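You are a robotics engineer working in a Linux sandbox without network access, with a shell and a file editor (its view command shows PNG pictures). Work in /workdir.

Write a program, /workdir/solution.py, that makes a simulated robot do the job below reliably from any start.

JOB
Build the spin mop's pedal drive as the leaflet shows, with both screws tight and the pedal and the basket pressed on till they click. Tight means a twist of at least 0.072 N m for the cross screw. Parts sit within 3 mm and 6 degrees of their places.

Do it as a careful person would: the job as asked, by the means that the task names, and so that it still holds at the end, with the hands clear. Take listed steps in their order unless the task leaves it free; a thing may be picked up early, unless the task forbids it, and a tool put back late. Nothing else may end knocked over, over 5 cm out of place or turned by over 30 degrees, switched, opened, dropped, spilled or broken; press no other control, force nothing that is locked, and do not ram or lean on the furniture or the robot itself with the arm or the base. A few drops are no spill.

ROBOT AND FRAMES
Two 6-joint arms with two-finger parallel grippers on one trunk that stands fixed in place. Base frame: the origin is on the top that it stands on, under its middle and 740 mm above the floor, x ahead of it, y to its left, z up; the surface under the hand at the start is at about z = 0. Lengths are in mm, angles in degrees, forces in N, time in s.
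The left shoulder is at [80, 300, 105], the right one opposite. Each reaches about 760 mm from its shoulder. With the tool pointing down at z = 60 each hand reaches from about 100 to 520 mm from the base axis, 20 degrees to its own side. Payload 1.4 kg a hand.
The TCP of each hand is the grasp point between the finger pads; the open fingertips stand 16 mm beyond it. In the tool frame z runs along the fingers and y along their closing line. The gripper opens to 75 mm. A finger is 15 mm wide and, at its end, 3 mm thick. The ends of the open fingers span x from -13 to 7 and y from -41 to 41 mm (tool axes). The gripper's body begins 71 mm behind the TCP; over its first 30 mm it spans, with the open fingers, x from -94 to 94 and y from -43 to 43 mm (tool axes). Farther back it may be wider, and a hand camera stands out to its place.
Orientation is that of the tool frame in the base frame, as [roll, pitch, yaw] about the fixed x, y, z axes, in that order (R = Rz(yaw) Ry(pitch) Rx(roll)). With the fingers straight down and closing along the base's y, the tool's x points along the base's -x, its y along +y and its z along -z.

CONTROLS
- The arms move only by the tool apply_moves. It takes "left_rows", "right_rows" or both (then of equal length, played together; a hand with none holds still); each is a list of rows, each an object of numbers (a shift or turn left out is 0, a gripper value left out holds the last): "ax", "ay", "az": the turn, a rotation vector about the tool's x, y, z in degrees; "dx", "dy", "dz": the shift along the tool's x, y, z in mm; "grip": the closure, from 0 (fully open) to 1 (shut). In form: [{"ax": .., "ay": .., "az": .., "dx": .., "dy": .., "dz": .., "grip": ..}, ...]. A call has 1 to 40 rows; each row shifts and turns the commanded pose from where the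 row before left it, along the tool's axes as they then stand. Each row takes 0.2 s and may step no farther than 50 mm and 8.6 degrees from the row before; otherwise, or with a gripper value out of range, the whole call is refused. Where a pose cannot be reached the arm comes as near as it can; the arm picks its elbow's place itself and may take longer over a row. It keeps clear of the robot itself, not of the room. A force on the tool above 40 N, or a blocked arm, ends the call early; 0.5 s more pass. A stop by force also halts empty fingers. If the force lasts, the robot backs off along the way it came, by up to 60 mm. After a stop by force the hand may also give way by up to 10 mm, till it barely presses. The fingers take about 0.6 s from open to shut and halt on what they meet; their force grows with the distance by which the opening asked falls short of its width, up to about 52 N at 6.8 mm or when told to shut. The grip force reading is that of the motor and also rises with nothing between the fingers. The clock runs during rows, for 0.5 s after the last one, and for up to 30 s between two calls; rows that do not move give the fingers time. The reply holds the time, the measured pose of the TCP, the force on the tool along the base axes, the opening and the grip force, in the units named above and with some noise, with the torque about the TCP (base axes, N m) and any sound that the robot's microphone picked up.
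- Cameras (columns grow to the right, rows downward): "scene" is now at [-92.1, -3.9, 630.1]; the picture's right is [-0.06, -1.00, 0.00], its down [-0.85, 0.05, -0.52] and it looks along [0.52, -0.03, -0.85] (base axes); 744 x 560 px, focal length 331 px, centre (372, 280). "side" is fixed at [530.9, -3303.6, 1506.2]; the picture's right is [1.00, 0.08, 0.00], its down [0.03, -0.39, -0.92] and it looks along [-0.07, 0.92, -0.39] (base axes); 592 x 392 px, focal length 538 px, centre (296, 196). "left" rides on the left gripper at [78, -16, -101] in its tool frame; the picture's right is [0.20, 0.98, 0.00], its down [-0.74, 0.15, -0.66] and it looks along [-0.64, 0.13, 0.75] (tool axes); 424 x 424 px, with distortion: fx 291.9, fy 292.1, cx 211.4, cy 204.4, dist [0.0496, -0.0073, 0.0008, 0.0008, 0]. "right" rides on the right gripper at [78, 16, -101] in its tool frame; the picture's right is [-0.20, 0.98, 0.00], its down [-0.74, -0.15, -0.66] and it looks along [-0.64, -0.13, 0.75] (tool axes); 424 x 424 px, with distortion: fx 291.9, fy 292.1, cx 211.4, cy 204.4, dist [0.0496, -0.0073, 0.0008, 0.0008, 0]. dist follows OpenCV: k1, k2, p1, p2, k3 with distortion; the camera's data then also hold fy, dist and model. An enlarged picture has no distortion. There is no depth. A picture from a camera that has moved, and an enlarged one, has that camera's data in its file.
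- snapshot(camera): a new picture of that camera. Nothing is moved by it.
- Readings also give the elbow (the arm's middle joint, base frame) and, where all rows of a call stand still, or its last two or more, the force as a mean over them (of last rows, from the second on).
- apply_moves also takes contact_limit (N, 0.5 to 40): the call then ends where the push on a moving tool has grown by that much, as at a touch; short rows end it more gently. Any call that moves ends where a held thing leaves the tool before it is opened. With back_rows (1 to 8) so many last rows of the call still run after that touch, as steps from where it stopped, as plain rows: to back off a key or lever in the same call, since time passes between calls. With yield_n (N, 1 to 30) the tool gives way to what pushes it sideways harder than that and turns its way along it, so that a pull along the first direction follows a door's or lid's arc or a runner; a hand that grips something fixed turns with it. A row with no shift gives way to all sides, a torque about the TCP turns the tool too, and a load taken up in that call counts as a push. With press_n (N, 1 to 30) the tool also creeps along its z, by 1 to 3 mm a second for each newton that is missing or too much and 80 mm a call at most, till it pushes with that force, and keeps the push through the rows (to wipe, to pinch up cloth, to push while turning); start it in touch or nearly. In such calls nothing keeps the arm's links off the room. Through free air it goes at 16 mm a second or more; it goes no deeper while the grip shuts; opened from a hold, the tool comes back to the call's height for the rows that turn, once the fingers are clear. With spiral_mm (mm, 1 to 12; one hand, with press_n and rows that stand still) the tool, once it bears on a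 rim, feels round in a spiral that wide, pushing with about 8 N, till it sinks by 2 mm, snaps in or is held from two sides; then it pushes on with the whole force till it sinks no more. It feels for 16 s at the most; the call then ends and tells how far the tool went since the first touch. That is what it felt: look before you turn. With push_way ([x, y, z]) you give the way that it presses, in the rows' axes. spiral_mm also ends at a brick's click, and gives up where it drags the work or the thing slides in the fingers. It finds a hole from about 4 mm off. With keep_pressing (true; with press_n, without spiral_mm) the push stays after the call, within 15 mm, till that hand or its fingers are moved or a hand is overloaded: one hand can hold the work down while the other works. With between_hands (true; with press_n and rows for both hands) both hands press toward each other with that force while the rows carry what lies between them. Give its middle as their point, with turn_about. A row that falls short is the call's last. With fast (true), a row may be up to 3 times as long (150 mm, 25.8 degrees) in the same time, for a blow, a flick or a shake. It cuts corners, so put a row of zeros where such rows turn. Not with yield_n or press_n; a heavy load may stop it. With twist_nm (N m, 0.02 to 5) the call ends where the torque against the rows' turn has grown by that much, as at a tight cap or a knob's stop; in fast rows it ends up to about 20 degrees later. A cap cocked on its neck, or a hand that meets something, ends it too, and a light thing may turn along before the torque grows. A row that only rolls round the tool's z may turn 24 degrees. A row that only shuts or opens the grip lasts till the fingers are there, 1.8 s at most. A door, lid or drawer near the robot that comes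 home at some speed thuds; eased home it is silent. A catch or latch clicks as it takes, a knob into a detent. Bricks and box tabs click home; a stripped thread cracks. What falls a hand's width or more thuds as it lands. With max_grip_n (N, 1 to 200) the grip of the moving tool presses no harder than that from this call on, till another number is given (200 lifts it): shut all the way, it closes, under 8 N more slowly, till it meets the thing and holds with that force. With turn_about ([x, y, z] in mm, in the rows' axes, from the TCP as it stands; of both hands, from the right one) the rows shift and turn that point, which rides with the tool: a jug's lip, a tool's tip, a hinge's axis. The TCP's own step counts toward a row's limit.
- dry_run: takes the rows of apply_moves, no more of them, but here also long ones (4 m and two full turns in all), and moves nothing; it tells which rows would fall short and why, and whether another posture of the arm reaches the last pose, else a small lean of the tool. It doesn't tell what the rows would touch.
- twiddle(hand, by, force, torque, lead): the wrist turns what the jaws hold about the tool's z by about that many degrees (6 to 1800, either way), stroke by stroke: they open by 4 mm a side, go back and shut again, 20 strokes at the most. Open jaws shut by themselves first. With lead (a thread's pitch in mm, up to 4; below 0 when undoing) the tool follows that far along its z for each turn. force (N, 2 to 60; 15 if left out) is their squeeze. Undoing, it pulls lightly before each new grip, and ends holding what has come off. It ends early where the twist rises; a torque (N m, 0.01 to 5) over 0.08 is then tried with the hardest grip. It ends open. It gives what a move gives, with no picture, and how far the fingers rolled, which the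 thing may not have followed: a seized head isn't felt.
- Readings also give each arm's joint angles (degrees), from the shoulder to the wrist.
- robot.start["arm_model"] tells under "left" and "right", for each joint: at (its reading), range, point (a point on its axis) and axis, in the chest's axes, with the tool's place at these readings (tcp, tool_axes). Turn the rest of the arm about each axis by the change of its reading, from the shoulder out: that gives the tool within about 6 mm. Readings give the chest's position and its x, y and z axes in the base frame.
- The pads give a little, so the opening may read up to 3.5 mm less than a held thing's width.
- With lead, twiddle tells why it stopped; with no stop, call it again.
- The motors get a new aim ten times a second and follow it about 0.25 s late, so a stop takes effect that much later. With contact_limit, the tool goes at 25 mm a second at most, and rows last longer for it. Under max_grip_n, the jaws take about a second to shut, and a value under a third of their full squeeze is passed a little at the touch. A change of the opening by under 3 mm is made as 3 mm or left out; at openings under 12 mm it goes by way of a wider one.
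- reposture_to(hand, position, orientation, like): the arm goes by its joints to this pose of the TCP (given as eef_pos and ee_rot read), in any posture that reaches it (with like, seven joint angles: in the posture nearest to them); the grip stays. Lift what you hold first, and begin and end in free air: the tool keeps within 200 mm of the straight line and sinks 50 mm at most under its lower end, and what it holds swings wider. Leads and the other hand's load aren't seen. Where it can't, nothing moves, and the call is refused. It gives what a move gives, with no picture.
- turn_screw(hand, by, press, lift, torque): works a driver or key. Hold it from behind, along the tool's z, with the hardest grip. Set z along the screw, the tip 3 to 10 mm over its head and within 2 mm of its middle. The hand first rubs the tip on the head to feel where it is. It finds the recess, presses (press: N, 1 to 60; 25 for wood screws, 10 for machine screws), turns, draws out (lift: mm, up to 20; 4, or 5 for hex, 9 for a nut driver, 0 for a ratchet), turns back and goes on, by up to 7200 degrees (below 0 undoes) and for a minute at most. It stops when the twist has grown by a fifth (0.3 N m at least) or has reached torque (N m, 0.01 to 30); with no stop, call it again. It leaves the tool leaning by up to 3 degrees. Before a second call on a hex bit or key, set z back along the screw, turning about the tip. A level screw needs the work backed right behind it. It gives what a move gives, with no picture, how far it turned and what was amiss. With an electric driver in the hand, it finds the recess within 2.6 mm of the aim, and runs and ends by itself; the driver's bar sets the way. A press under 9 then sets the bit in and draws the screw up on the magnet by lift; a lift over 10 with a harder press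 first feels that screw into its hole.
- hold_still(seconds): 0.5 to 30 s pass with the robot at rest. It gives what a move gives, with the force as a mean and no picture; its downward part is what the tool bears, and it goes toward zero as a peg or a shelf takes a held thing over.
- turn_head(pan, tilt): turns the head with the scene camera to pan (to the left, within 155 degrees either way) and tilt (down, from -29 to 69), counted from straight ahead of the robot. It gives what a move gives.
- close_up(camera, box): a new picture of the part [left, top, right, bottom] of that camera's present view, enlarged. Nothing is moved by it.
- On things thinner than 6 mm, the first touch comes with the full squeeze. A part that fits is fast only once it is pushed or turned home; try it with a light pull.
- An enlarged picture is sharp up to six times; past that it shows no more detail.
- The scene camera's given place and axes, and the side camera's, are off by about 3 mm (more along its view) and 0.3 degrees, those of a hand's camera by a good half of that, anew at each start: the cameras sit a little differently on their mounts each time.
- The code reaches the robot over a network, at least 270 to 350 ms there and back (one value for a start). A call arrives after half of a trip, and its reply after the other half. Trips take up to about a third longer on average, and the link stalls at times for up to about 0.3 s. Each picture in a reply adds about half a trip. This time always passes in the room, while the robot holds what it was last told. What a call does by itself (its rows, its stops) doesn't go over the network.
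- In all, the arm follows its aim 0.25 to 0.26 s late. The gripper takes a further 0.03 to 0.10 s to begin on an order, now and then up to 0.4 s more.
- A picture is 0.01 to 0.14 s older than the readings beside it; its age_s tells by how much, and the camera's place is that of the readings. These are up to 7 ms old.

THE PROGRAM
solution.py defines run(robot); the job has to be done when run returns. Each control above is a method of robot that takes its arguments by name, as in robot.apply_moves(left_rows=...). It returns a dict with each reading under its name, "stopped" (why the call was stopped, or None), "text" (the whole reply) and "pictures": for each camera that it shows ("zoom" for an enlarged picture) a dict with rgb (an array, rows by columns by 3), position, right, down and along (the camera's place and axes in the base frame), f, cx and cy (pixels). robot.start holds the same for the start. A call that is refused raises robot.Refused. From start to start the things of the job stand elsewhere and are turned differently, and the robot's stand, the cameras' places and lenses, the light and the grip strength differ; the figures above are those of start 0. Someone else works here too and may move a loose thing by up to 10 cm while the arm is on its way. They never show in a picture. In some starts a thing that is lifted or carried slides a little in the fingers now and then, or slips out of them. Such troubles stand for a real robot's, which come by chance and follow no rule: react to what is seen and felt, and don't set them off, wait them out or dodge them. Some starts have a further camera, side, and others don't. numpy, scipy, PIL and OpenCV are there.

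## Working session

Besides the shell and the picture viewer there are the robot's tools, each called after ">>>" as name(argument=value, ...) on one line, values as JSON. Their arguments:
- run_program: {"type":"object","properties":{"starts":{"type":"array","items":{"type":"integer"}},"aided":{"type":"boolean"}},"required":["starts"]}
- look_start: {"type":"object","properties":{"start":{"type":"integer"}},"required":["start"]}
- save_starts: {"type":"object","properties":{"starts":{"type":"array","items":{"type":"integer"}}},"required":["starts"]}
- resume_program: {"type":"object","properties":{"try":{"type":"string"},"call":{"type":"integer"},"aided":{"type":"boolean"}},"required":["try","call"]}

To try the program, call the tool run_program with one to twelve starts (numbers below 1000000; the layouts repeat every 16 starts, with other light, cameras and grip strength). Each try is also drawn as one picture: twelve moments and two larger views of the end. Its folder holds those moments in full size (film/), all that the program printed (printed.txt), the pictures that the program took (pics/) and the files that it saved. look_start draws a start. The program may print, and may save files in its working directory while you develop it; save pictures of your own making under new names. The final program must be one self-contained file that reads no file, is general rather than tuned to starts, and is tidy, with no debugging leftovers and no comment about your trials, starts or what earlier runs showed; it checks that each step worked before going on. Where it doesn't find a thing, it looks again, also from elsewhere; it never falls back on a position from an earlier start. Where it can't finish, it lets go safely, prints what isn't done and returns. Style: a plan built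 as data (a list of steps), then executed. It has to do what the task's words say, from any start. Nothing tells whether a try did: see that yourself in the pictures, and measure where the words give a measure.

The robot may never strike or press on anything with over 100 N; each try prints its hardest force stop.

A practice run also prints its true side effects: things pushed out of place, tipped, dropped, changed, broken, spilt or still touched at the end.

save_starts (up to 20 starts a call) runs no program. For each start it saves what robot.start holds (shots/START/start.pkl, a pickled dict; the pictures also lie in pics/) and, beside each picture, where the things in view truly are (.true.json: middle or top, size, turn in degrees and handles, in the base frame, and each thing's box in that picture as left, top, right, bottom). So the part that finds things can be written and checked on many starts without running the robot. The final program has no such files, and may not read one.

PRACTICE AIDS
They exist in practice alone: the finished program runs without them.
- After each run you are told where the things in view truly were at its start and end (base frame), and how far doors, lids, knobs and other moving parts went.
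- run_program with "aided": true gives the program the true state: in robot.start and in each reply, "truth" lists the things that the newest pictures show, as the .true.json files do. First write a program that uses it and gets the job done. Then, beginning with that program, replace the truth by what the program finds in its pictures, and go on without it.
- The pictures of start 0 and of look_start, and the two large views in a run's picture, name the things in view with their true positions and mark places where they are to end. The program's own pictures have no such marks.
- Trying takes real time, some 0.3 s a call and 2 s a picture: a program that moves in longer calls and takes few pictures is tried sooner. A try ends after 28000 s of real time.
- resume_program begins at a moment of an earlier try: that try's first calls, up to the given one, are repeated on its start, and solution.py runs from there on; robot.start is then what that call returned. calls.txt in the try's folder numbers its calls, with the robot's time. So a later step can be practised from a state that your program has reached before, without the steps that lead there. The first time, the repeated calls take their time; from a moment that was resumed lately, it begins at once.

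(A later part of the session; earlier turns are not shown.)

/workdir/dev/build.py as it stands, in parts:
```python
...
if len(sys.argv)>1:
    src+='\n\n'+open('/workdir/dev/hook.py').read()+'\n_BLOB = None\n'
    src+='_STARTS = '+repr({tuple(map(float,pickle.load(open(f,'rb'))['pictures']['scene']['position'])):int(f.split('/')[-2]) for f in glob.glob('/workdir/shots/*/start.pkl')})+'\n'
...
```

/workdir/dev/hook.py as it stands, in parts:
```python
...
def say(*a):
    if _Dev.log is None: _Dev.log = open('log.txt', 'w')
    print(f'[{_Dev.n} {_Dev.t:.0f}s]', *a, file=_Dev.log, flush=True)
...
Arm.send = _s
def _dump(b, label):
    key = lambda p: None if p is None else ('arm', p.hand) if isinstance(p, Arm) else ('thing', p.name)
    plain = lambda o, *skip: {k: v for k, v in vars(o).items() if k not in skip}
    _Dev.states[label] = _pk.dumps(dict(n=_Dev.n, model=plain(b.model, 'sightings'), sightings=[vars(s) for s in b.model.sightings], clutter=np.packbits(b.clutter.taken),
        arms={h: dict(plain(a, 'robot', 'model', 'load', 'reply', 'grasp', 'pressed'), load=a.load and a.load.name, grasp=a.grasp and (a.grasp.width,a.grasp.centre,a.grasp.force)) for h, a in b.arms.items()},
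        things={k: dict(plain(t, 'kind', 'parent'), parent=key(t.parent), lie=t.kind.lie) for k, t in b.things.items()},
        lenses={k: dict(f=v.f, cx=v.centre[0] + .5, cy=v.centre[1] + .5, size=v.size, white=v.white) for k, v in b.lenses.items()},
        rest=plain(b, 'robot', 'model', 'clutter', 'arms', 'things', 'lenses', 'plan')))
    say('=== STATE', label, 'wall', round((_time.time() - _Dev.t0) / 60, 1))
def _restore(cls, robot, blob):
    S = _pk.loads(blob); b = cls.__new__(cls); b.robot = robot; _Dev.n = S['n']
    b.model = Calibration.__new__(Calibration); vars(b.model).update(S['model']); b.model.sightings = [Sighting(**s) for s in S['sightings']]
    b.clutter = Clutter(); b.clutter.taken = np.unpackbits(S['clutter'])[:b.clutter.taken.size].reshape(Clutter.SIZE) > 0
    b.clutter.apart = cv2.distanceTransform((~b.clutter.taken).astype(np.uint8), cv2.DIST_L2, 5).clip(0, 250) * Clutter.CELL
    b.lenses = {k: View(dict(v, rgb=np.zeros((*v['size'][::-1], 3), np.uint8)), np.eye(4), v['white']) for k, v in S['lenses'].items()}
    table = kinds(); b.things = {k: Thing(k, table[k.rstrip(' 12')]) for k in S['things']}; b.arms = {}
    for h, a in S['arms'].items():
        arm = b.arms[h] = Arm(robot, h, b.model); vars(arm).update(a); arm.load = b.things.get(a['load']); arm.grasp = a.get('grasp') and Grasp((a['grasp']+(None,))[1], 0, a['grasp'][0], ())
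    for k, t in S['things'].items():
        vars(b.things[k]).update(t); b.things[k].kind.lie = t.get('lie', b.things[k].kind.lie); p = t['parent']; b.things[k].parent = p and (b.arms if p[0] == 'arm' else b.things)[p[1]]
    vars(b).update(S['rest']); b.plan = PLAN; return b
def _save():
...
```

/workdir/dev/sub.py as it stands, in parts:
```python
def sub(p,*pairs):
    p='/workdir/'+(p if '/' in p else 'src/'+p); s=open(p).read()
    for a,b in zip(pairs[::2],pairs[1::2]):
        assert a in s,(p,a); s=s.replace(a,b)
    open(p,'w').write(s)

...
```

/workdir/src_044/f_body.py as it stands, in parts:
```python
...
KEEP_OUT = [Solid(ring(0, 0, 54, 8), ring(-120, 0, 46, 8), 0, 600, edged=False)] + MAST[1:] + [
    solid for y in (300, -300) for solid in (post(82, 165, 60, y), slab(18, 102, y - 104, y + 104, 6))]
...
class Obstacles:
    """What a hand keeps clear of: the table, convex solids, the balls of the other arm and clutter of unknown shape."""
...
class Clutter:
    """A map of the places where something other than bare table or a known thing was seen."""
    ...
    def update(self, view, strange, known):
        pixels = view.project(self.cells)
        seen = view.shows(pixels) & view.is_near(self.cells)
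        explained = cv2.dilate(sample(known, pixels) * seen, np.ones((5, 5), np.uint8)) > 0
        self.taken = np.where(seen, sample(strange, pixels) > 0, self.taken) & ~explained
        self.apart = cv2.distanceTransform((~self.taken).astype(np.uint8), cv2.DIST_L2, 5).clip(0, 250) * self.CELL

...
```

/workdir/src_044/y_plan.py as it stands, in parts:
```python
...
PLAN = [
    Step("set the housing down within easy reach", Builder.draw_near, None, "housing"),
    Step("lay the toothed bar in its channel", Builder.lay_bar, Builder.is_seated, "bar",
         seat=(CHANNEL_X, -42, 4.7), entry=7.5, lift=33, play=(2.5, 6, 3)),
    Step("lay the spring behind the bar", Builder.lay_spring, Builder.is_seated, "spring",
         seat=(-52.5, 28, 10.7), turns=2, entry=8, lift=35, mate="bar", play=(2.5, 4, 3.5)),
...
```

```bash
cd /workdir && grep -n "self.body" src/*.py | head; python - <<'E'
import sys; sys.path.insert(0,'dev')
from sub import sub
sub('dev/hook.py',"'things', 'lenses', 'plan')))","'things', 'lenses', 'plan', 'body')))",
"vars(b).update(S['rest']); b.plan = PLAN; return b","vars(b).update(S['rest']); b.plan = PLAN; b.body = Obstacles([(KEEP_OUT, np.eye(4))], ((), ()), Clutter()); return b",
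"def _dump(b, label):\n","def _dump(b, label):\n    try: _dump0(b, label)\n    except Exception: say('DUMP FAILED', _tb.format_exc())\ndef _dump0(b, label):\n")
E
python dev/build.py m17.py; cat dev/dry.sh; cat src/z_run.py src/y_plan.py src/o_work.py
```

```text
src/j_move.py:18:        self.body = Obstacles([(KEEP_OUT, np.eye(4))], ((), ()), Clutter())
src/j_move.py:26:            return obstacles.room(points, np.r_[balls[:, 3] + balls[:, 4], radii[4:] + 12], obstacles is not self.body).min(-1)
src/j_move.py:29:        rooms = [around(chain(foot_of(arm.hand), q), balls[-21:], self.body)] + [60 * norm(q - posture, axis=-1) - 25 for posture in arm.banned]
#!/bin/bash
cd /workdir; python dev/dry.py 0 1 2 3 4 5 6 7 > dev/d1.txt 2>&1 & python dev/dry.py 8 9 10 11 12 13 14 15 > dev/d2.txt 2>&1; wait
cat dev/d1.txt dev/d2.txt | grep -v "made up\| stay " | uniq -c | sed -E 's/([0-9]\.[0-9]{1})[0-9]+/\1/g; s/  +/ /g; s/^ 1 //; s/ cpu .*//' | cut -c1-230 | head -60
def run(robot):
    worker, left = Worker(robot, PLAN), list(PLAN)
    try:
        worker.get_ready()
        while left:
            worker.perform(left[0])
            print(f"Done: {left.pop(0).text}.")
    except Exception as trouble:
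        print(f"Giving up: {trouble}.\nNot done: {'; '.join(step.text for step in left)}.")
    finally:
        worker.wind_up()
def screw_steps():
    screws = [(f"screw {k + 1}", post) for k, post in enumerate(POSTS)]
    return [
        *(Step(f"stand {screw} in its hole", Builder.stand_screw, Builder.is_seated, screw, "cover",
               (*post, SCREW_HOME + SCREW_RUN), turns=36, entry=9.2, lift=34) for screw, post in screws),
        *(Step(f"run {screw} down", Fitter.run_down, Fitter.is_down, screw, "cover",
               (*post, SCREW_HOME + SCREW_RUN), turns=36, lift=30, grasp=twirling(90)) for screw, post in screws),
        *(Step(f"tighten {screw}", Fitter.tighten, None, "screwdriver", "cover",
               (*post, COVER_TOP + 1.5), turns=36, lift=30, mate=screw) for screw, post in screws),
        Step("put the screwdriver back", Fitter.put_back, Fitter.is_back, "screwdriver"),
    ]


PLAN = [
    Step("set the housing down within easy reach", Builder.draw_near, None, "housing"),
    Step("lay the toothed bar in its channel", Builder.lay_bar, Builder.is_seated, "bar",
         seat=(CHANNEL_X, -42, 4.7), entry=7.5, lift=33, play=(2.5, 6, 3)),
    Step("lay the spring behind the bar", Builder.lay_spring, Builder.is_seated, "spring",
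         seat=(-52.5, 28, 10.7), turns=2, entry=8, lift=35, mate="bar", play=(2.5, 4, 3.5)),
    Step("put the yellow gear on the middle pin", Builder.mount_gear, Builder.is_seated, "yellow gear",
         seat=(PINS["yellow gear"], AXLE_Y, 4.8), turns=24, entry=27, lift=48),
    Step("put the red spindle on the end pin", Builder.mount_gear, Builder.is_seated, "spindle",
         seat=(PINS["spindle"], AXLE_Y, 4.8), turns=12, entry=22, lift=48, mate="yellow gear"),
    Step("put the white gear on the first pin", Builder.mount_gear, Builder.is_seated, "white gear",
         seat=(PINS["white gear"], AXLE_Y, 4.8), turns=28, entry=27, lift=48, mate="yellow gear"),
    Step("put the cover on", Builder.close_cover, Builder.is_closed, "cover", seat=(0, 0, COVER_SEAT), entry=33, lift=72),
    *screw_steps(),
    Step("press the pedal on till it clicks", Builder.press_on, Builder.is_fast, "pedal",
         seat=(-50.1, -86, 14.25), turns=2, entry=9, lift=36, mate="bar"),
    Step("press the basket on till it clicks", Builder.press_on, Builder.is_fast, "basket",
         seat=(PINS["spindle"], AXLE_Y, 50.8), turns=4, entry=18, lift=38, mate="spindle"),
]
# ---------------------------------------------------------------- working through the plan

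class Worker(Fitter):
    """Does each step till it has worked, and sorts things out between the attempts."""
    ATTEMPTS = 8

    def find(self, things):
        """Makes sure that it is known where the things are."""
        if any(thing.root.place is None for thing in things):
            self.take_stock(things)
        for thing in things:
            if thing.root.place is None:
                raise Missing(f"the {thing.root.name} is nowhere to be seen")

    def recover(self, step, trouble):
        """Lifts the hands clear after a mishap, and gives up what is no longer known."""
        reply, host = self.robot.hold_still(seconds=0.5), self.things[step.host]
        for arm in self.arms.values():
            arm.read(reply)
            arm.refresh()
            arm.station = None
            if arm.load and (arm.load.fast or not arm.grips):
                thing, arm.load = arm.load, None
                if step.entry and thing.name == step.part and host.root.place is not None and norm(self.offset(step)[:2]) < 15:
                    thing.put(self.seat(step), host)
                else:
                    thing.put(None)
            with suppress(Trouble, self.robot.Refused):
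                if arm.grasp and arm.grips and not arm.load:
                    arm.set_fingers(arm.grasp.width + 2 * self.LET_GO)
                if min(arm.pose[2, 3], arm.load.pose[2, 3] if arm.load else np.inf) < 85:
                    arm.line(raised(arm.pose, 40), 5, free=False)
        if isinstance(trouble, Lost):
            thing = trouble.thing
            place, parent = thing.place, thing.parent
            thing.put(None)
            if parent:
                self.take_stock([thing], 3)
                if thing.place is None:
                    thing.put(place, parent)

    def perform(self, step):
        for attempt in range(self.ATTEMPTS):
            try:
                self.find([self.things[name] for name in (step.part, step.host, step.mate) if name])
                if attempt and step.check and step.check(self, step):
                    return
                if attempt % 3 == 2:
                    self.slide_work(step)
                step.action(self, step)
                if step.check and not step.check(self, step):
                    raise Trouble(f"the {step.part} is not seen in its place")
                return
            except Missing:
                raise
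            except Exception as trouble:
                print(f"Trying to {step.text}: {trouble}.")
                say('TROUBLE', trouble, '' if isinstance(trouble, Trouble) else _tb.format_exc())
                self.recover(step, trouble)
        raise Trouble(f"{self.ATTEMPTS} attempts have failed")

    def get_ready(self):
        """Finds the things and calibrates both arms on them."""
        self.take_stock([self.things[step.part] for step in self.plan])
        for arm in self.arms.values():
            with suppress(Trouble):
                self.acquaint(arm)

    def wind_up(self):
        """Empties the hands, sees the screwdriver back in its place and folds the arms up."""
        back = next(step for step in self.plan if step.action is Fitter.put_back)
        for arm, _ in product(self.arms.values(), range(3)):
            with suppress(Exception):
                if arm.load and arm.load.name != back.part:
                    self.put_aside(arm)
        with suppress(Exception):
            if self.things[back.part].place is None or not self.is_back(back):
                self.perform(back)
        for arm in 2 * [self.arms[self.working], self.other(self.arms[self.working])]:
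            with suppress(Exception):
                if arm.load:
                    self.put_aside(arm)
                self.park(arm)
```

>>> run_program(starts=[0,1,2,3,5,6,9,10,12,13,14,15], aided=true)

```text
start 0: the program ran to its end; ended at 868 s after 533 calls; force stops 0; side effects: none; picture: runs/045_start0/film.png
truly, at the start (base frame, mm): gear housing middle [406.0, -62.0, 18.0], turned -104.0 degrees; toothed bar middle [83.0, 128.0, 10.0], turned 140.0 degrees; return spring middle [401.0, 127.0, 12.0], turned 106.0 degrees; yellow gear middle [336.0, -227.0, 15.0], turned -73.0 degrees; red spindle middle [394.0, -335.0, 32.0], turned -108.0 degrees; white gear middle [275.0, 192.0, 15.0], turned 54.0 degrees; gear cover middle [410.0, 322.0, 19.0], turned 103.0 degrees; cross screw middle [181.0, -196.0, 3.0], turned -71.0 degrees; spin basket middle [543.0, -256.0, 31.0], turned 88.0 degrees; pedal middle [361.0, -454.0, 8.0], turned -17.0 degrees; screw block middle [249.0, -336.0, 6.0], turned -90.0 degrees; spring rest middle [401.0, 126.0, 5.0], turned -74.0 degrees; leaflet middle [615.0, 150.0, 133.0], turned -90.0 degrees; cross screwdriver middle [200.0, -60.0, 15.0], turned -121.0 degrees
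truly, at the end (base frame, mm): gear housing middle [285.0, -191.0, 18.0], turned -37.0 degrees; toothed bar middle [83.0, 128.0, 10.0], turned 140.0 degrees; return spring middle [401.0, 127.0, 12.0], turned 106.0 degrees; yellow gear middle [305.0, -265.0, 15.0], turned -19.0 degrees; red spindle middle [394.0, -335.0, 32.0], turned -108.0 degrees; white gear middle [275.0, 192.0, 15.0], turned 54.0 degrees; gear cover middle [301.0, -169.0, 32.0], turned -38.0 degrees; spin basket middle [543.0, -256.0, 31.0], turned 88.0 degrees; pedal middle [361.0, -454.0, 8.0], turned -17.0 degrees; screw block middle [249.0, -336.0, 6.0], turned -90.0 degrees; spring rest middle [401.0, 126.0, 5.0], turned -74.0 degrees; cross screwdriver middle [207.0, -51.0, 15.0], turned -122.0 degrees; leaflet middle [615.0, 150.0, 133.0], turned -90.0 degrees
Trying to put the cover on: the housing has moved.
Trying to run screw 1 down: the cover is not where it was seen.
END

start 1: the program ran to its end; ended at 851 s after 506 calls; force stops 0; side effects: none; picture: runs/045_start1/film.png
truly, at the start (base frame, mm): gear housing middle [405.0, 246.0, 18.0], turned 23.0 degrees; toothed bar middle [209.0, 392.0, 10.0], turned -122.0 degrees; return spring middle [383.0, 435.0, 12.0], turned 64.0 degrees; yellow gear middle [326.0, 60.0, 15.0], turned -85.0 degrees; red spindle middle [78.0, 0.0, 32.0], turned -174.0 degrees; white gear middle [282.0, 551.0, 15.0], turned 70.0 degrees; gear cover middle [442.0, 598.0, 19.0], turned -73.0 degrees; cross screw middle [210.0, -94.0, 3.0], turned -131.0 degrees; spin basket middle [460.0, -117.0, 31.0], turned 135.0 degrees; pedal middle [534.0, 52.0, 8.0], turned -124.0 degrees; spring rest middle [383.0, 434.0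, 5.0], turned -116.0 degrees; screw block middle [251.0, -33.0, 6.0], turned -92.0 degrees; cross screwdriver middle [193.0, 216.0, 15.0], turned -97.0 degrees; finned base middle [271.0, -709.0, 103.0], turned -92.0 degrees
truly, at the end (base frame, mm): gear housing middle [357.0, 326.0, 18.0], turned 174.0 degrees; toothed bar middle [209.0, 392.0, 10.0], turned -122.0 degrees; return spring middle [383.0, 435.0, 12.0], turned 64.0 degrees; yellow gear middle [326.0, 60.0, 15.0], turned -85.0 degrees; red spindle middle [78.0, 0.0, 32.0], turned -174.0 degrees; white gear middle [282.0, 551.0, 15.0], turned 70.0 degrees; gear cover middle [355.0, 297.0, 32.0], turned 174.0 degrees; spin basket middle [460.0, -117.0, 31.0], turned 135.0 degrees; pedal middle [534.0, 52.0, 8.0], turned -124.0 degrees; cross screwdriver middle [187.0, 229.0, 15.0], turned -102.0 degrees; spring rest middle [383.0, 434.0, 5.0], turned -116.0 degrees; screw block middle [251.0, -33.0, 6.0], turned -92.0 degrees; leaflet middle [631.0, 411.0, 133.0], turned -92.0 degrees; cross screwdriver middle [88.0, -644.0, 15.0], turned -92.0 degrees; finned base middle [271.0, -709.0, 103.0], turned -92.0 degrees
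END

start 2: the program ran to its end; ended at 881 s after 524 calls; force stops 0; side effects: none; picture: runs/045_start2/film.png
truly, at the start (base frame, mm): gear housing middle [366.0, -124.0, 18.0], turned -88.0 degrees; toothed bar middle [345.0, 61.0, 10.0], turned -102.0 degrees; return spring middle [448.0, 30.0, 12.0], turned 79.0 degrees; yellow gear middle [177.0, -309.0, 15.0], turned -57.0 degrees; red spindle middle [533.0, -158.0, 32.0], turned 176.0 degrees; white gear middle [123.0, 130.0, 15.0], turned 178.0 degrees; gear cover middle [376.0, 200.0, 19.0], turned 176.0 degrees; cross screw middle [492.0, -178.0, 3.0], turned -1.0 degrees; spin basket middle [407.0, -394.0, 31.0], turned 94.0 degrees; pedal middle [547.0, -275.0, 8.0], turned -150.0 degrees; screw block middle [253.0, -353.0, 6.0], turned -91.0 degrees; leaflet middle [608.0, 121.0, 133.0], turned -89.0 degrees; spring rest middle [448.0, 29.0, 5.0], turned -101.0 degrees; cross screwdriver middle [226.0, -82.0, 15.0], turned -97.0 degrees
truly, at the end (base frame, mm): gear housing middle [338.0, -129.0, 18.0], turned -146.0 degrees; toothed bar middle [345.0, 61.0, 10.0], turned -102.0 degrees; return spring middle [448.0, 30.0, 12.0], turned 79.0 degrees; yellow gear middle [177.0, -309.0, 15.0], turned -57.0 degrees; red spindle middle [533.0, -158.0, 32.0], turned 176.0 degrees; white gear middle [123.0, 130.0, 15.0], turned 178.0 degrees; gear cover middle [353.0, -151.0, 32.0], turned -148.0 degrees; cross screw middle [169.0, -72.0, 3.0], turned -77.0 degrees; spin basket middle [407.0, -394.0, 31.0], turned 94.0 degrees; pedal middle [547.0, -275.0, 8.0], turned -150.0 degrees; screw block middle [253.0, -353.0, 6.0], turned -91.0 degrees; cross screwdriver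 middle [217.0, -95.0, 15.0], turned -98.0 degrees; spring rest middle [448.0, 29.0, 5.0], turned -101.0 degrees; leaflet middle [608.0, 121.0, 133.0], turned -89.0 degrees
Trying to put the cover on: the housing has moved.
Trying to stand screw 2 in its hole: the right hand cannot reach that far.
END

start 3: the program ran to its end; ended at 419 s after 256 calls; force stops 0; side effects: none; picture: runs/045_start3/film.png
truly, at the start (base frame, mm): gear housing middle [374.0, -93.0, 18.0], turned -94.0 degrees; toothed bar middle [350.0, 52.0, 10.0], turned 95.0 degrees; return spring middle [454.0, 73.0, 12.0], turned 91.0 degrees; yellow gear middle [500.0, -215.0, 15.0], turned 138.0 degrees; red spindle middle [507.0, -321.0, 32.0], turned -177.0 degrees; white gear middle [200.0, 168.0, 15.0], turned 46.0 degrees; gear cover middle [424.0, 239.0, 19.0], turned 61.0 degrees; cross screw middle [73.0, -166.0, 3.0], turned -58.0 degrees; cross screw middle [441.0, -287.0, 3.0], turned 13.0 degrees; spin basket middle [441.0, -433.0, 31.0], turned 105.0 degrees; pedal middle [157.0, -206.0, 8.0], turned -99.0 degrees; screw block middle [242.0, -360.0, 6.0], turned -94.0 degrees; cross screwdriver middle [235.0, -185.0, 15.0], turned -91.0 degrees; spring rest middle [454.0, 72.0, 5.0], turned -89.0 degrees; leaflet middle [641.0, 99.0, 133.0], turned -94.0 degrees
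truly, at the end (base frame, mm): gear housing middle [170.0, 20.0, 18.0], turned -174.0 degrees; toothed bar middle [350.0, 52.0, 10.0], turned 95.0 degrees; return spring middle [454.0, 73.0, 12.0], turned 91.0 degrees; yellow gear middle [500.0, -215.0, 15.0], turned 138.0 degrees; red spindle middle [507.0, -321.0, 32.0], turned -177.0 degrees; white gear middle [200.0, 168.0, 15.0], turned 46.0 degrees; gear cover middle [174.0, -11.0, 32.0], turned -172.0 degrees; cross screw middle [73.0, -166.0, 3.0], turned -58.0 degrees; cross screw middle [441.0, -287.0, 3.0], turned 13.0 degrees; spin basket middle [441.0, -433.0, 31.0], turned 105.0 degrees; pedal middle [157.0, -206.0, 8.0], turned -99.0 degrees; screw block middle [242.0, -360.0, 6.0], turned -94.0 degrees; cross screwdriver middle [235.0, -185.0, 15.0], turned -91.0 degrees; spring rest middle [454.0, 72.0, 5.0], turned -89.0 degrees; leaflet middle [641.0, 99.0, 133.0], turned -94.0 degrees
Trying to stand screw 1 in its hole: the right arm was stopped: too near the body.
Trying to stand screw 1 in its hole: unsupported operand type(s) for -: 'float' and 'NoneType'.
Trying to stand screw 1 in its hole: unsupported operand type(s) for -: 'float' and 'NoneType'.
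Trying to stand screw 1 in its hole: the right arm was stopped: too near the body.
GAVE UP at 7 4 attempts have failed
END

start 5: the program ran to its end; ended at 601 s after 376 calls; force stops 0; side effects: none; picture: runs/045_start5/film.png
truly, at the start (base frame, mm): gear housing middle [368.0, -69.0, 18.0], turned -92.0 degrees; toothed bar middle [165.0, 105.0, 10.0], turned -20.0 degrees; return spring middle [398.0, 95.0, 12.0], turned 73.0 degrees; yellow gear middle [152.0, -128.0, 15.0], turned -73.0 degrees; red spindle middle [443.0, -341.0, 32.0], turned -27.0 degrees; white gear middle [290.0, 126.0, 15.0], turned 27.0 degrees; gear cover middle [244.0, 297.0, 19.0], turned 30.0 degrees; cross screw middle [556.0, -143.0, 3.0], turned 24.0 degrees; spin basket middle [274.0, -474.0, 31.0], turned -160.0 degrees; pedal middle [642.0, -212.0, 8.0], turned 172.0 degrees; screw block middle [273.0, -338.0, 6.0], turned -89.0 degrees; spring rest middle [398.0, 93.0, 5.0], turned -107.0 degrees; leaflet middle [610.0, 168.0, 133.0], turned -89.0 degrees; cross screwdriver middle [227.0, -86.0, 15.0], turned -92.0 degrees
truly, at the end (base frame, mm): gear housing middle [402.0, -41.0, 18.0], turned 0.0 degrees; toothed bar middle [353.0, -55.0, 15.0], turned 0.0 degrees; return spring middle [398.0, 95.0, 12.0], turned 73.0 degrees; yellow gear middle [152.0, -128.0, 15.0], turned -73.0 degrees; white gear middle [290.0, 126.0, 15.0], turned 27.0 degrees; gear cover middle [402.0, -12.0, 32.0], turned 0.0 degrees; cross screw middle [556.0, -143.0, 3.0], turned 24.0 degrees; spin basket middle [461.0, -10.0, 84.0], turned -45.0 degrees; pedal middle [353.0, -98.0, 23.0], turned 179.0 degrees; screw block middle [273.0, -338.0,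 6.0], turned -89.0 degrees; cross screwdriver middle [227.0, -86.0, 15.0], turned -92.0 degrees; spring rest middle [398.0, 93.0, 5.0], turned -107.0 degrees; leaflet middle [610.0, 168.0, 133.0], turned -89.0 degrees
Trying to put the red spindle on the end pin: the spindle is not where it was seen.
END

start 6: the program ran to its end; ended at 569 s after 359 calls; force stops 0; side effects: none; picture: runs/045_start6/film.png
truly, at the start (base frame, mm): gear housing middle [352.0, -212.0, 18.0], turned -111.0 degrees; toothed bar middle [316.0, -6.0, 10.0], turned 42.0 degrees; return spring middle [421.0, -4.0, 12.0], turned 79.0 degrees; yellow gear middle [70.0, -436.0, 15.0], turned 136.0 degrees; red spindle middle [584.0, -381.0, 32.0], turned -43.0 degrees; white gear middle [160.0, 74.0, 15.0], turned 80.0 degrees; gear cover middle [370.0, 179.0, 19.0], turned 86.0 degrees; cross screw middle [106.0, -517.0, 3.0], turned 130.0 degrees; spin basket middle [341.0, -558.0, 31.0], turned -66.0 degrees; pedal middle [599.0, -289.0, 8.0], turned 104.0 degrees; screw block middle [220.0, -473.0, 6.0], turned -90.0 degrees; cross screwdriver middle [176.0, -185.0, 15.0], turned -74.0 degrees; spring rest middle [421.0, -5.0, 5.0], turned -101.0 degrees; leaflet middle [589.0, 11.0, 133.0], turned -90.0 degrees
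truly, at the end (base frame, mm): gear housing middle [401.0, -358.0, 18.0], turned -90.0 degrees; toothed bar middle [388.0, -307.0, 15.0], turned -90.0 degrees; return spring middle [421.0, -4.0, 12.0], turned 79.0 degrees; yellow gear middle [70.0, -436.0, 15.0], turned 136.0 degrees; white gear middle [160.0, 74.0, 15.0], turned 80.0 degrees; gear cover middle [430.0, -358.0, 32.0], turned -90.0 degrees; cross screw middle [106.0, -517.0, 3.0], turned 130.0 degrees; spin basket middle [432.0, -417.0, 84.0], turned -47.0 degrees; pedal middle [345.0, -307.0, 23.0], turned -90.0 degrees; cross screwdriver middle [176.0, -185.0, 15.0], turned -74.0 degrees; screw block middle [220.0, -473.0, 6.0], turned -90.0 degrees; spring rest middle [421.0, -5.0, 5.0], turned -101.0 degrees; leaflet middle [589.0, 11.0, 133.0], turned -90.0 degrees
END

start 9: the program ran to its end; ended at 527 s after 332 calls; force stops 0; side effects: none; picture: runs/045_start9/film.png
truly, at the start (base frame, mm): gear housing middle [382.0, -54.0, 18.0], turned 180.0 degrees; toothed bar middle [210.0, 332.0, 10.0], turned 41.0 degrees; return spring middle [436.0, 106.0, 12.0], turned 105.0 degrees; yellow gear middle [435.0, -287.0, 15.0], turned 35.0 degrees; red spindle middle [483.0, -423.0, 32.0], turned -163.0 degrees; white gear middle [166.0, 174.0, 15.0], turned 169.0 degrees; gear cover middle [331.0, 136.0, 19.0], turned 106.0 degrees; cross screw middle [385.0, -395.0, 3.0], turned 0.0 degrees; spin basket middle [595.0, -317.0, 31.0], turned -26.0 degrees; pedal middle [569.0, -187.0, 8.0], turned -51.0 degrees; screw block middle [292.0, -321.0, 6.0], turned -83.0 degrees; leaflet middle [569.0, 229.0, 133.0], turned -86.0 degrees; spring rest middle [436.0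, 104.0, 5.0], turned -75.0 degrees; cross screwdriver middle [224.0, -23.0, 15.0], turned -92.0 degrees
truly, at the end (base frame, mm): gear housing middle [357.0, -59.0, 18.0], turned 0.0 degrees; toothed bar middle [307.0, -74.0, 15.0], turned 0.0 degrees; return spring middle [436.0, 106.0, 12.0], turned 105.0 degrees; yellow gear middle [435.0, -287.0, 15.0], turned 35.0 degrees; red spindle middle [416.0, -28.0, 37.0], turned -105.0 degrees; white gear middle [166.0, 174.0, 15.0], turned 169.0 degrees; gear cover middle [357.0, -29.0, 32.0], turned 0.0 degrees; cross screw middle [385.0, -395.0, 3.0], turned 0.0 degrees; spin basket middle [416.0, -28.0, 84.0], turned 75.0 degrees; pedal middle [308.0, -116.0, 23.0], turned 0.0 degrees; screw block middle [292.0, -321.0, 6.0], turned -83.0 degrees; spring rest middle [436.0, 104.0, 5.0], turned -75.0 degrees; leaflet middle [569.0, 229.0, 133.0], turned -86.0 degrees; cross screwdriver middle [224.0, -23.0, 15.0], turned -92.0 degrees
END

start 10: the program ran to its end; ended at 557 s after 365 calls; force stops 0; side effects: none; picture: runs/045_start10/film.png
truly, at the start (base frame, mm): gear housing middle [384.0, -29.0, 18.0], turned -83.0 degrees; toothed bar middle [359.0, 160.0, 10.0], turned -84.0 degrees; yellow gear middle [381.0, -234.0, 15.0], turned -135.0 degrees; red spindle middle [590.0, -182.0, 32.0], turned 126.0 degrees; white gear middle [191.0, 132.0, 15.0], turned -117.0 degrees; gear cover middle [403.0, 326.0, 19.0], turned -92.0 degrees; spin basket middle [433.0, -422.0, 31.0], turned -51.0 degrees; pedal middle [101.0, -138.0, 8.0], turned 67.0 degrees; screw block middle [268.0, -318.0, 6.0], turned -89.0 degrees; spring rest middle [476.0, 108.0, 5.0], turned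 -58.0 degrees; leaflet middle [622.0, 176.0, 133.0], turned -91.0 degrees; cross screwdriver middle [246.0, -75.0, 15.0], turned -100.0 degrees
truly, at the end (base frame, mm): gear housing middle [406.0, -20.0, 18.0], turned 1.0 degrees; toothed bar middle [356.0, -36.0, 15.0], turned 0.0 degrees; yellow gear middle [381.0, -234.0, 15.0], turned -135.0 degrees; red spindle middle [465.0, 12.0, 37.0], turned 134.0 degrees; white gear middle [191.0, 132.0, 15.0], turned -117.0 degrees; gear cover middle [406.0, 8.0, 32.0], turned 1.0 degrees; spin basket middle [465.0, 12.0, 84.0], turned 43.0 degrees; pedal middle [357.0, -78.0, 23.0], turned -179.0 degrees; screw block middle [268.0, -318.0, 6.0], turned -89.0 degrees; cross screwdriver middle [246.0, -75.0, 15.0], turned -100.0 degrees; spring rest middle [476.0, 108.0, 5.0], turned -58.0 degrees; leaflet middle [622.0, 176.0, 133.0], turned -91.0 degrees
END

start 12: the program ran to its end; ended at 507 s after 322 calls; force stops 0; side effects: none; picture: runs/045_start12/film.png
truly, at the start (base frame, mm): gear housing middle [358.0, 29.0, 18.0], turned -86.0 degrees; toothed bar middle [249.0, 243.0, 10.0], turned 94.0 degrees; return spring middle [440.0, 186.0, 12.0], turned 101.0 degrees; yellow gear middle [195.0, -133.0, 15.0], turned -118.0 degrees; red spindle middle [544.0, -51.0, 32.0], turned -176.0 degrees; white gear middle [408.0, 284.0, 15.0], turned -100.0 degrees; gear cover middle [238.0, 367.0, 19.0], turned -149.0 degrees; spin basket middle [396.0, -319.0, 31.0], turned -170.0 degrees; pedal middle [378.0, -183.0, 8.0], turned 46.0 degrees; spring rest middle [441.0, 185.0, 5.0], turned -79.0 degrees; leaflet middle [614.0, 235.0, 133.0], turned -95.0 degrees; screw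 block middle [211.0, -231.0, 6.0], turned -95.0 degrees; cross screwdriver middle [173.0, 28.0, 15.0], turned -99.0 degrees
truly, at the end (base frame, mm): gear housing middle [325.0, 26.0, 18.0], turned 77.0 degrees; toothed bar middle [329.0, -26.0, 15.0], turned 77.0 degrees; return spring middle [440.0, 186.0, 12.0], turned 101.0 degrees; yellow gear middle [195.0, -133.0, 15.0], turned -118.0 degrees; white gear middle [408.0, 284.0, 15.0], turned -100.0 degrees; gear cover middle [297.0, 33.0, 32.0], turned 77.0 degrees; cross screw middle [433.0, -104.0, 3.0], turned -93.0 degrees; spin basket middle [308.0, 91.0, 84.0], turned -149.0 degrees; pedal middle [370.0, -35.0, 23.0], turned 77.0 degrees; screw block middle [211.0, -231.0, 6.0], turned -95.0 degrees; spring rest middle [441.0, 185.0, 5.0], turned -79.0 degrees; cross screwdriver middle [173.0, 28.0, 15.0], turned -99.0 degrees; leaflet middle [614.0, 235.0, 133.0], turned -95.0 degrees
END

start 13: the program ran to its end; ended at 615 s after 386 calls; force stops 0; side effects: none; picture: runs/045_start13/film.png
truly, at the start (base frame, mm): gear housing middle [346.0, -95.0, 18.0], turned -97.0 degrees; toothed bar middle [165.0, 82.0, 10.0], turned -36.0 degrees; return spring middle [371.0, 47.0, 12.0], turned 71.0 degrees; yellow gear middle [147.0, -49.0, 15.0], turned 52.0 degrees; red spindle middle [374.0, -245.0, 32.0], turned 134.0 degrees; white gear middle [340.0, 140.0, 15.0], turned -64.0 degrees; gear cover middle [305.0, 329.0, 19.0], turned -78.0 degrees; spin basket middle [465.0, -452.0, 31.0], turned -111.0 degrees; pedal middle [447.0, -220.0, 8.0], turned -107.0 degrees; screw block middle [215.0, -351.0, 6.0], turned -97.0 degrees; spring rest middle [371.0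, 46.0, 5.0], turned -109.0 degrees; cross screwdriver middle [226.0, -85.0, 15.0], turned -97.0 degrees; leaflet middle [616.0, 74.0, 133.0], turned -99.0 degrees
truly, at the end (base frame, mm): gear housing middle [358.0, -119.0, 18.0], turned -1.0 degrees; toothed bar middle [309.0, -134.0, 15.0], turned -1.0 degrees; return spring middle [371.0, 47.0, 12.0], turned 71.0 degrees; yellow gear middle [147.0, -49.0, 15.0], turned 52.0 degrees; red spindle middle [418.0, -89.0, 37.0], turned 135.0 degrees; white gear middle [340.0, 140.0, 15.0], turned -64.0 degrees; gear cover middle [359.0, -90.0, 32.0], turned -1.0 degrees; cross screw middle [518.0, -179.0, 3.0], turned -89.0 degrees; spin basket middle [418.0, -89.0, 84.0], turned -45.0 degrees; pedal middle [308.0, -176.0, 23.0], turned 179.0 degrees; screw block middle [215.0, -351.0, 6.0], turned -97.0 degrees; cross screwdriver middle [226.0, -85.0, 15.0], turned -97.0 degrees; spring rest middle [371.0, 46.0, 5.0], turned -109.0 degrees; leaflet middle [616.0, 74.0, 133.0], turned -99.0 degrees
Trying to press the basket on till it clicks: the right arm was stopped: stopped in row 6 (right hand): the held thing left the tool; the commanded pose is now the measured one.
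END

start 14: the program ran to its end; ended at 1048 s after 598 calls; force stops 0; side effects: none; picture: runs/045_start14/film.png
truly, at the start (base frame, mm): gear housing middle [354.0, 35.0, 18.0], turned 3.0 degrees; toothed bar middle [229.0, 306.0, 10.0], turned -112.0 degrees; return spring middle [304.0, 192.0, 12.0], turned 79.0 degrees; yellow gear middle [209.0, -7.0, 15.0], turned -106.0 degrees; red spindle middle [513.0, -169.0, 32.0], turned 100.0 degrees; white gear middle [243.0, 481.0, 15.0], turned 66.0 degrees; gear cover middle [382.0, 422.0, 19.0], turned -86.0 degrees; cross screw middle [245.0, -260.0, 3.0], turned -25.0 degrees; spin basket middle [373.0, -177.0, 31.0], turned 86.0 degrees; pedal middle [103.0, -150.0, 8.0], turned 93.0 degrees; spring rest middle [304.0, 191.0, 5.0], turned -101.0 degrees; leaflet middle [569.0, 382.0, 133.0], turned -90.0 degrees; screw block middle [243.0, -142.0, 6.0], turned -88.0 degrees; cross screwdriver middle [177.0, 150.0, 15.0], turned -80.0 degrees
truly, at the end (base frame, mm): gear housing middle [299.0, 11.0, 18.0], turned -102.0 degrees; toothed bar middle [229.0, 306.0, 10.0], turned -112.0 degrees; return spring middle [304.0, 192.0, 12.0], turned 79.0 degrees; yellow gear middle [209.0, -7.0, 15.0], turned -106.0 degrees; red spindle middle [513.0, -169.0, 32.0], turned 100.0 degrees; white gear middle [243.0, 481.0, 15.0], turned 66.0 degrees; gear cover middle [326.0, 4.0, 32.0], turned -103.0 degrees; cross screw middle [245.0, -260.0, 3.0], turned -25.0 degrees; spin basket middle [373.0, -177.0, 31.0], turned 86.0 degrees; pedal middle [103.0, -150.0, 8.0], turned 93.0 degrees; spring rest middle [304.0, 191.0, 5.0], turned -101.0 degrees; cross screwdriver middle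 [191.0, 161.0, 15.0], turned -80.0 degrees; screw block middle [243.0, -142.0, 6.0], turned -88.0 degrees; leaflet middle [569.0, 382.0, 133.0], turned -90.0 degrees
Trying to put the cover on: the cover is not where it was seen.
Trying to put the cover on: the cover is not where it was seen.
END

start 15: the program ran to its end; ended at 1075 s after 642 calls; force stops 0; side effects: none; picture: runs/045_start15/film.png
truly, at the start (base frame, mm): gear housing middle [352.0, -5.0, 18.0], turned 175.0 degrees; toothed bar middle [174.0, 185.0, 10.0], turned 80.0 degrees; return spring middle [435.0, 130.0, 12.0], turned 80.0 degrees; yellow gear middle [243.0, -141.0, 15.0], turned -86.0 degrees; red spindle middle [26.0, -110.0, 32.0], turned -6.0 degrees; white gear middle [172.0, 260.0, 15.0], turned 8.0 degrees; gear cover middle [393.0, 282.0, 19.0], turned -120.0 degrees; spin basket middle [460.0, -262.0, 31.0], turned 120.0 degrees; pedal middle [322.0, -181.0, 8.0], turned -162.0 degrees; spring rest middle [435.0, 129.0, 5.0], turned -100.0 degrees; leaflet middle [577.0, 159.0, 133.0], turned -97.0 degrees; screw block middle [156.0, -280.0, 6.0], turned -97.0 degrees; cross screwdriver middle [120.0, 0.0, 15.0], turned -87.0 degrees
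truly, at the end (base frame, mm): gear housing middle [347.0, -59.0, 18.0], turned -21.0 degrees; toothed bar middle [174.0, 185.0, 10.0], turned 80.0 degrees; return spring middle [435.0, 130.0, 12.0], turned 80.0 degrees; yellow gear middle [243.0, -141.0, 15.0], turned -86.0 degrees; red spindle middle [26.0, -110.0, 32.0], turned -6.0 degrees; white gear middle [172.0, 260.0, 15.0], turned 8.0 degrees; gear cover middle [359.0, -31.0, 32.0], turned -21.0 degrees; spin basket middle [460.0, -262.0, 31.0], turned 120.0 degrees; pedal middle [322.0, -181.0, 8.0], turned -162.0 degrees; screw block middle [156.0, -280.0, 6.0], turned -97.0 degrees; spring rest middle [435.0, 129.0, 5.0], turned -100.0 degrees; leaflet middle [577.0, 159.0, 133.0], turned -97.0 degrees; cross screwdriver middle [114.0, 11.0, 15.0], turned -89.0 degrees
END
```

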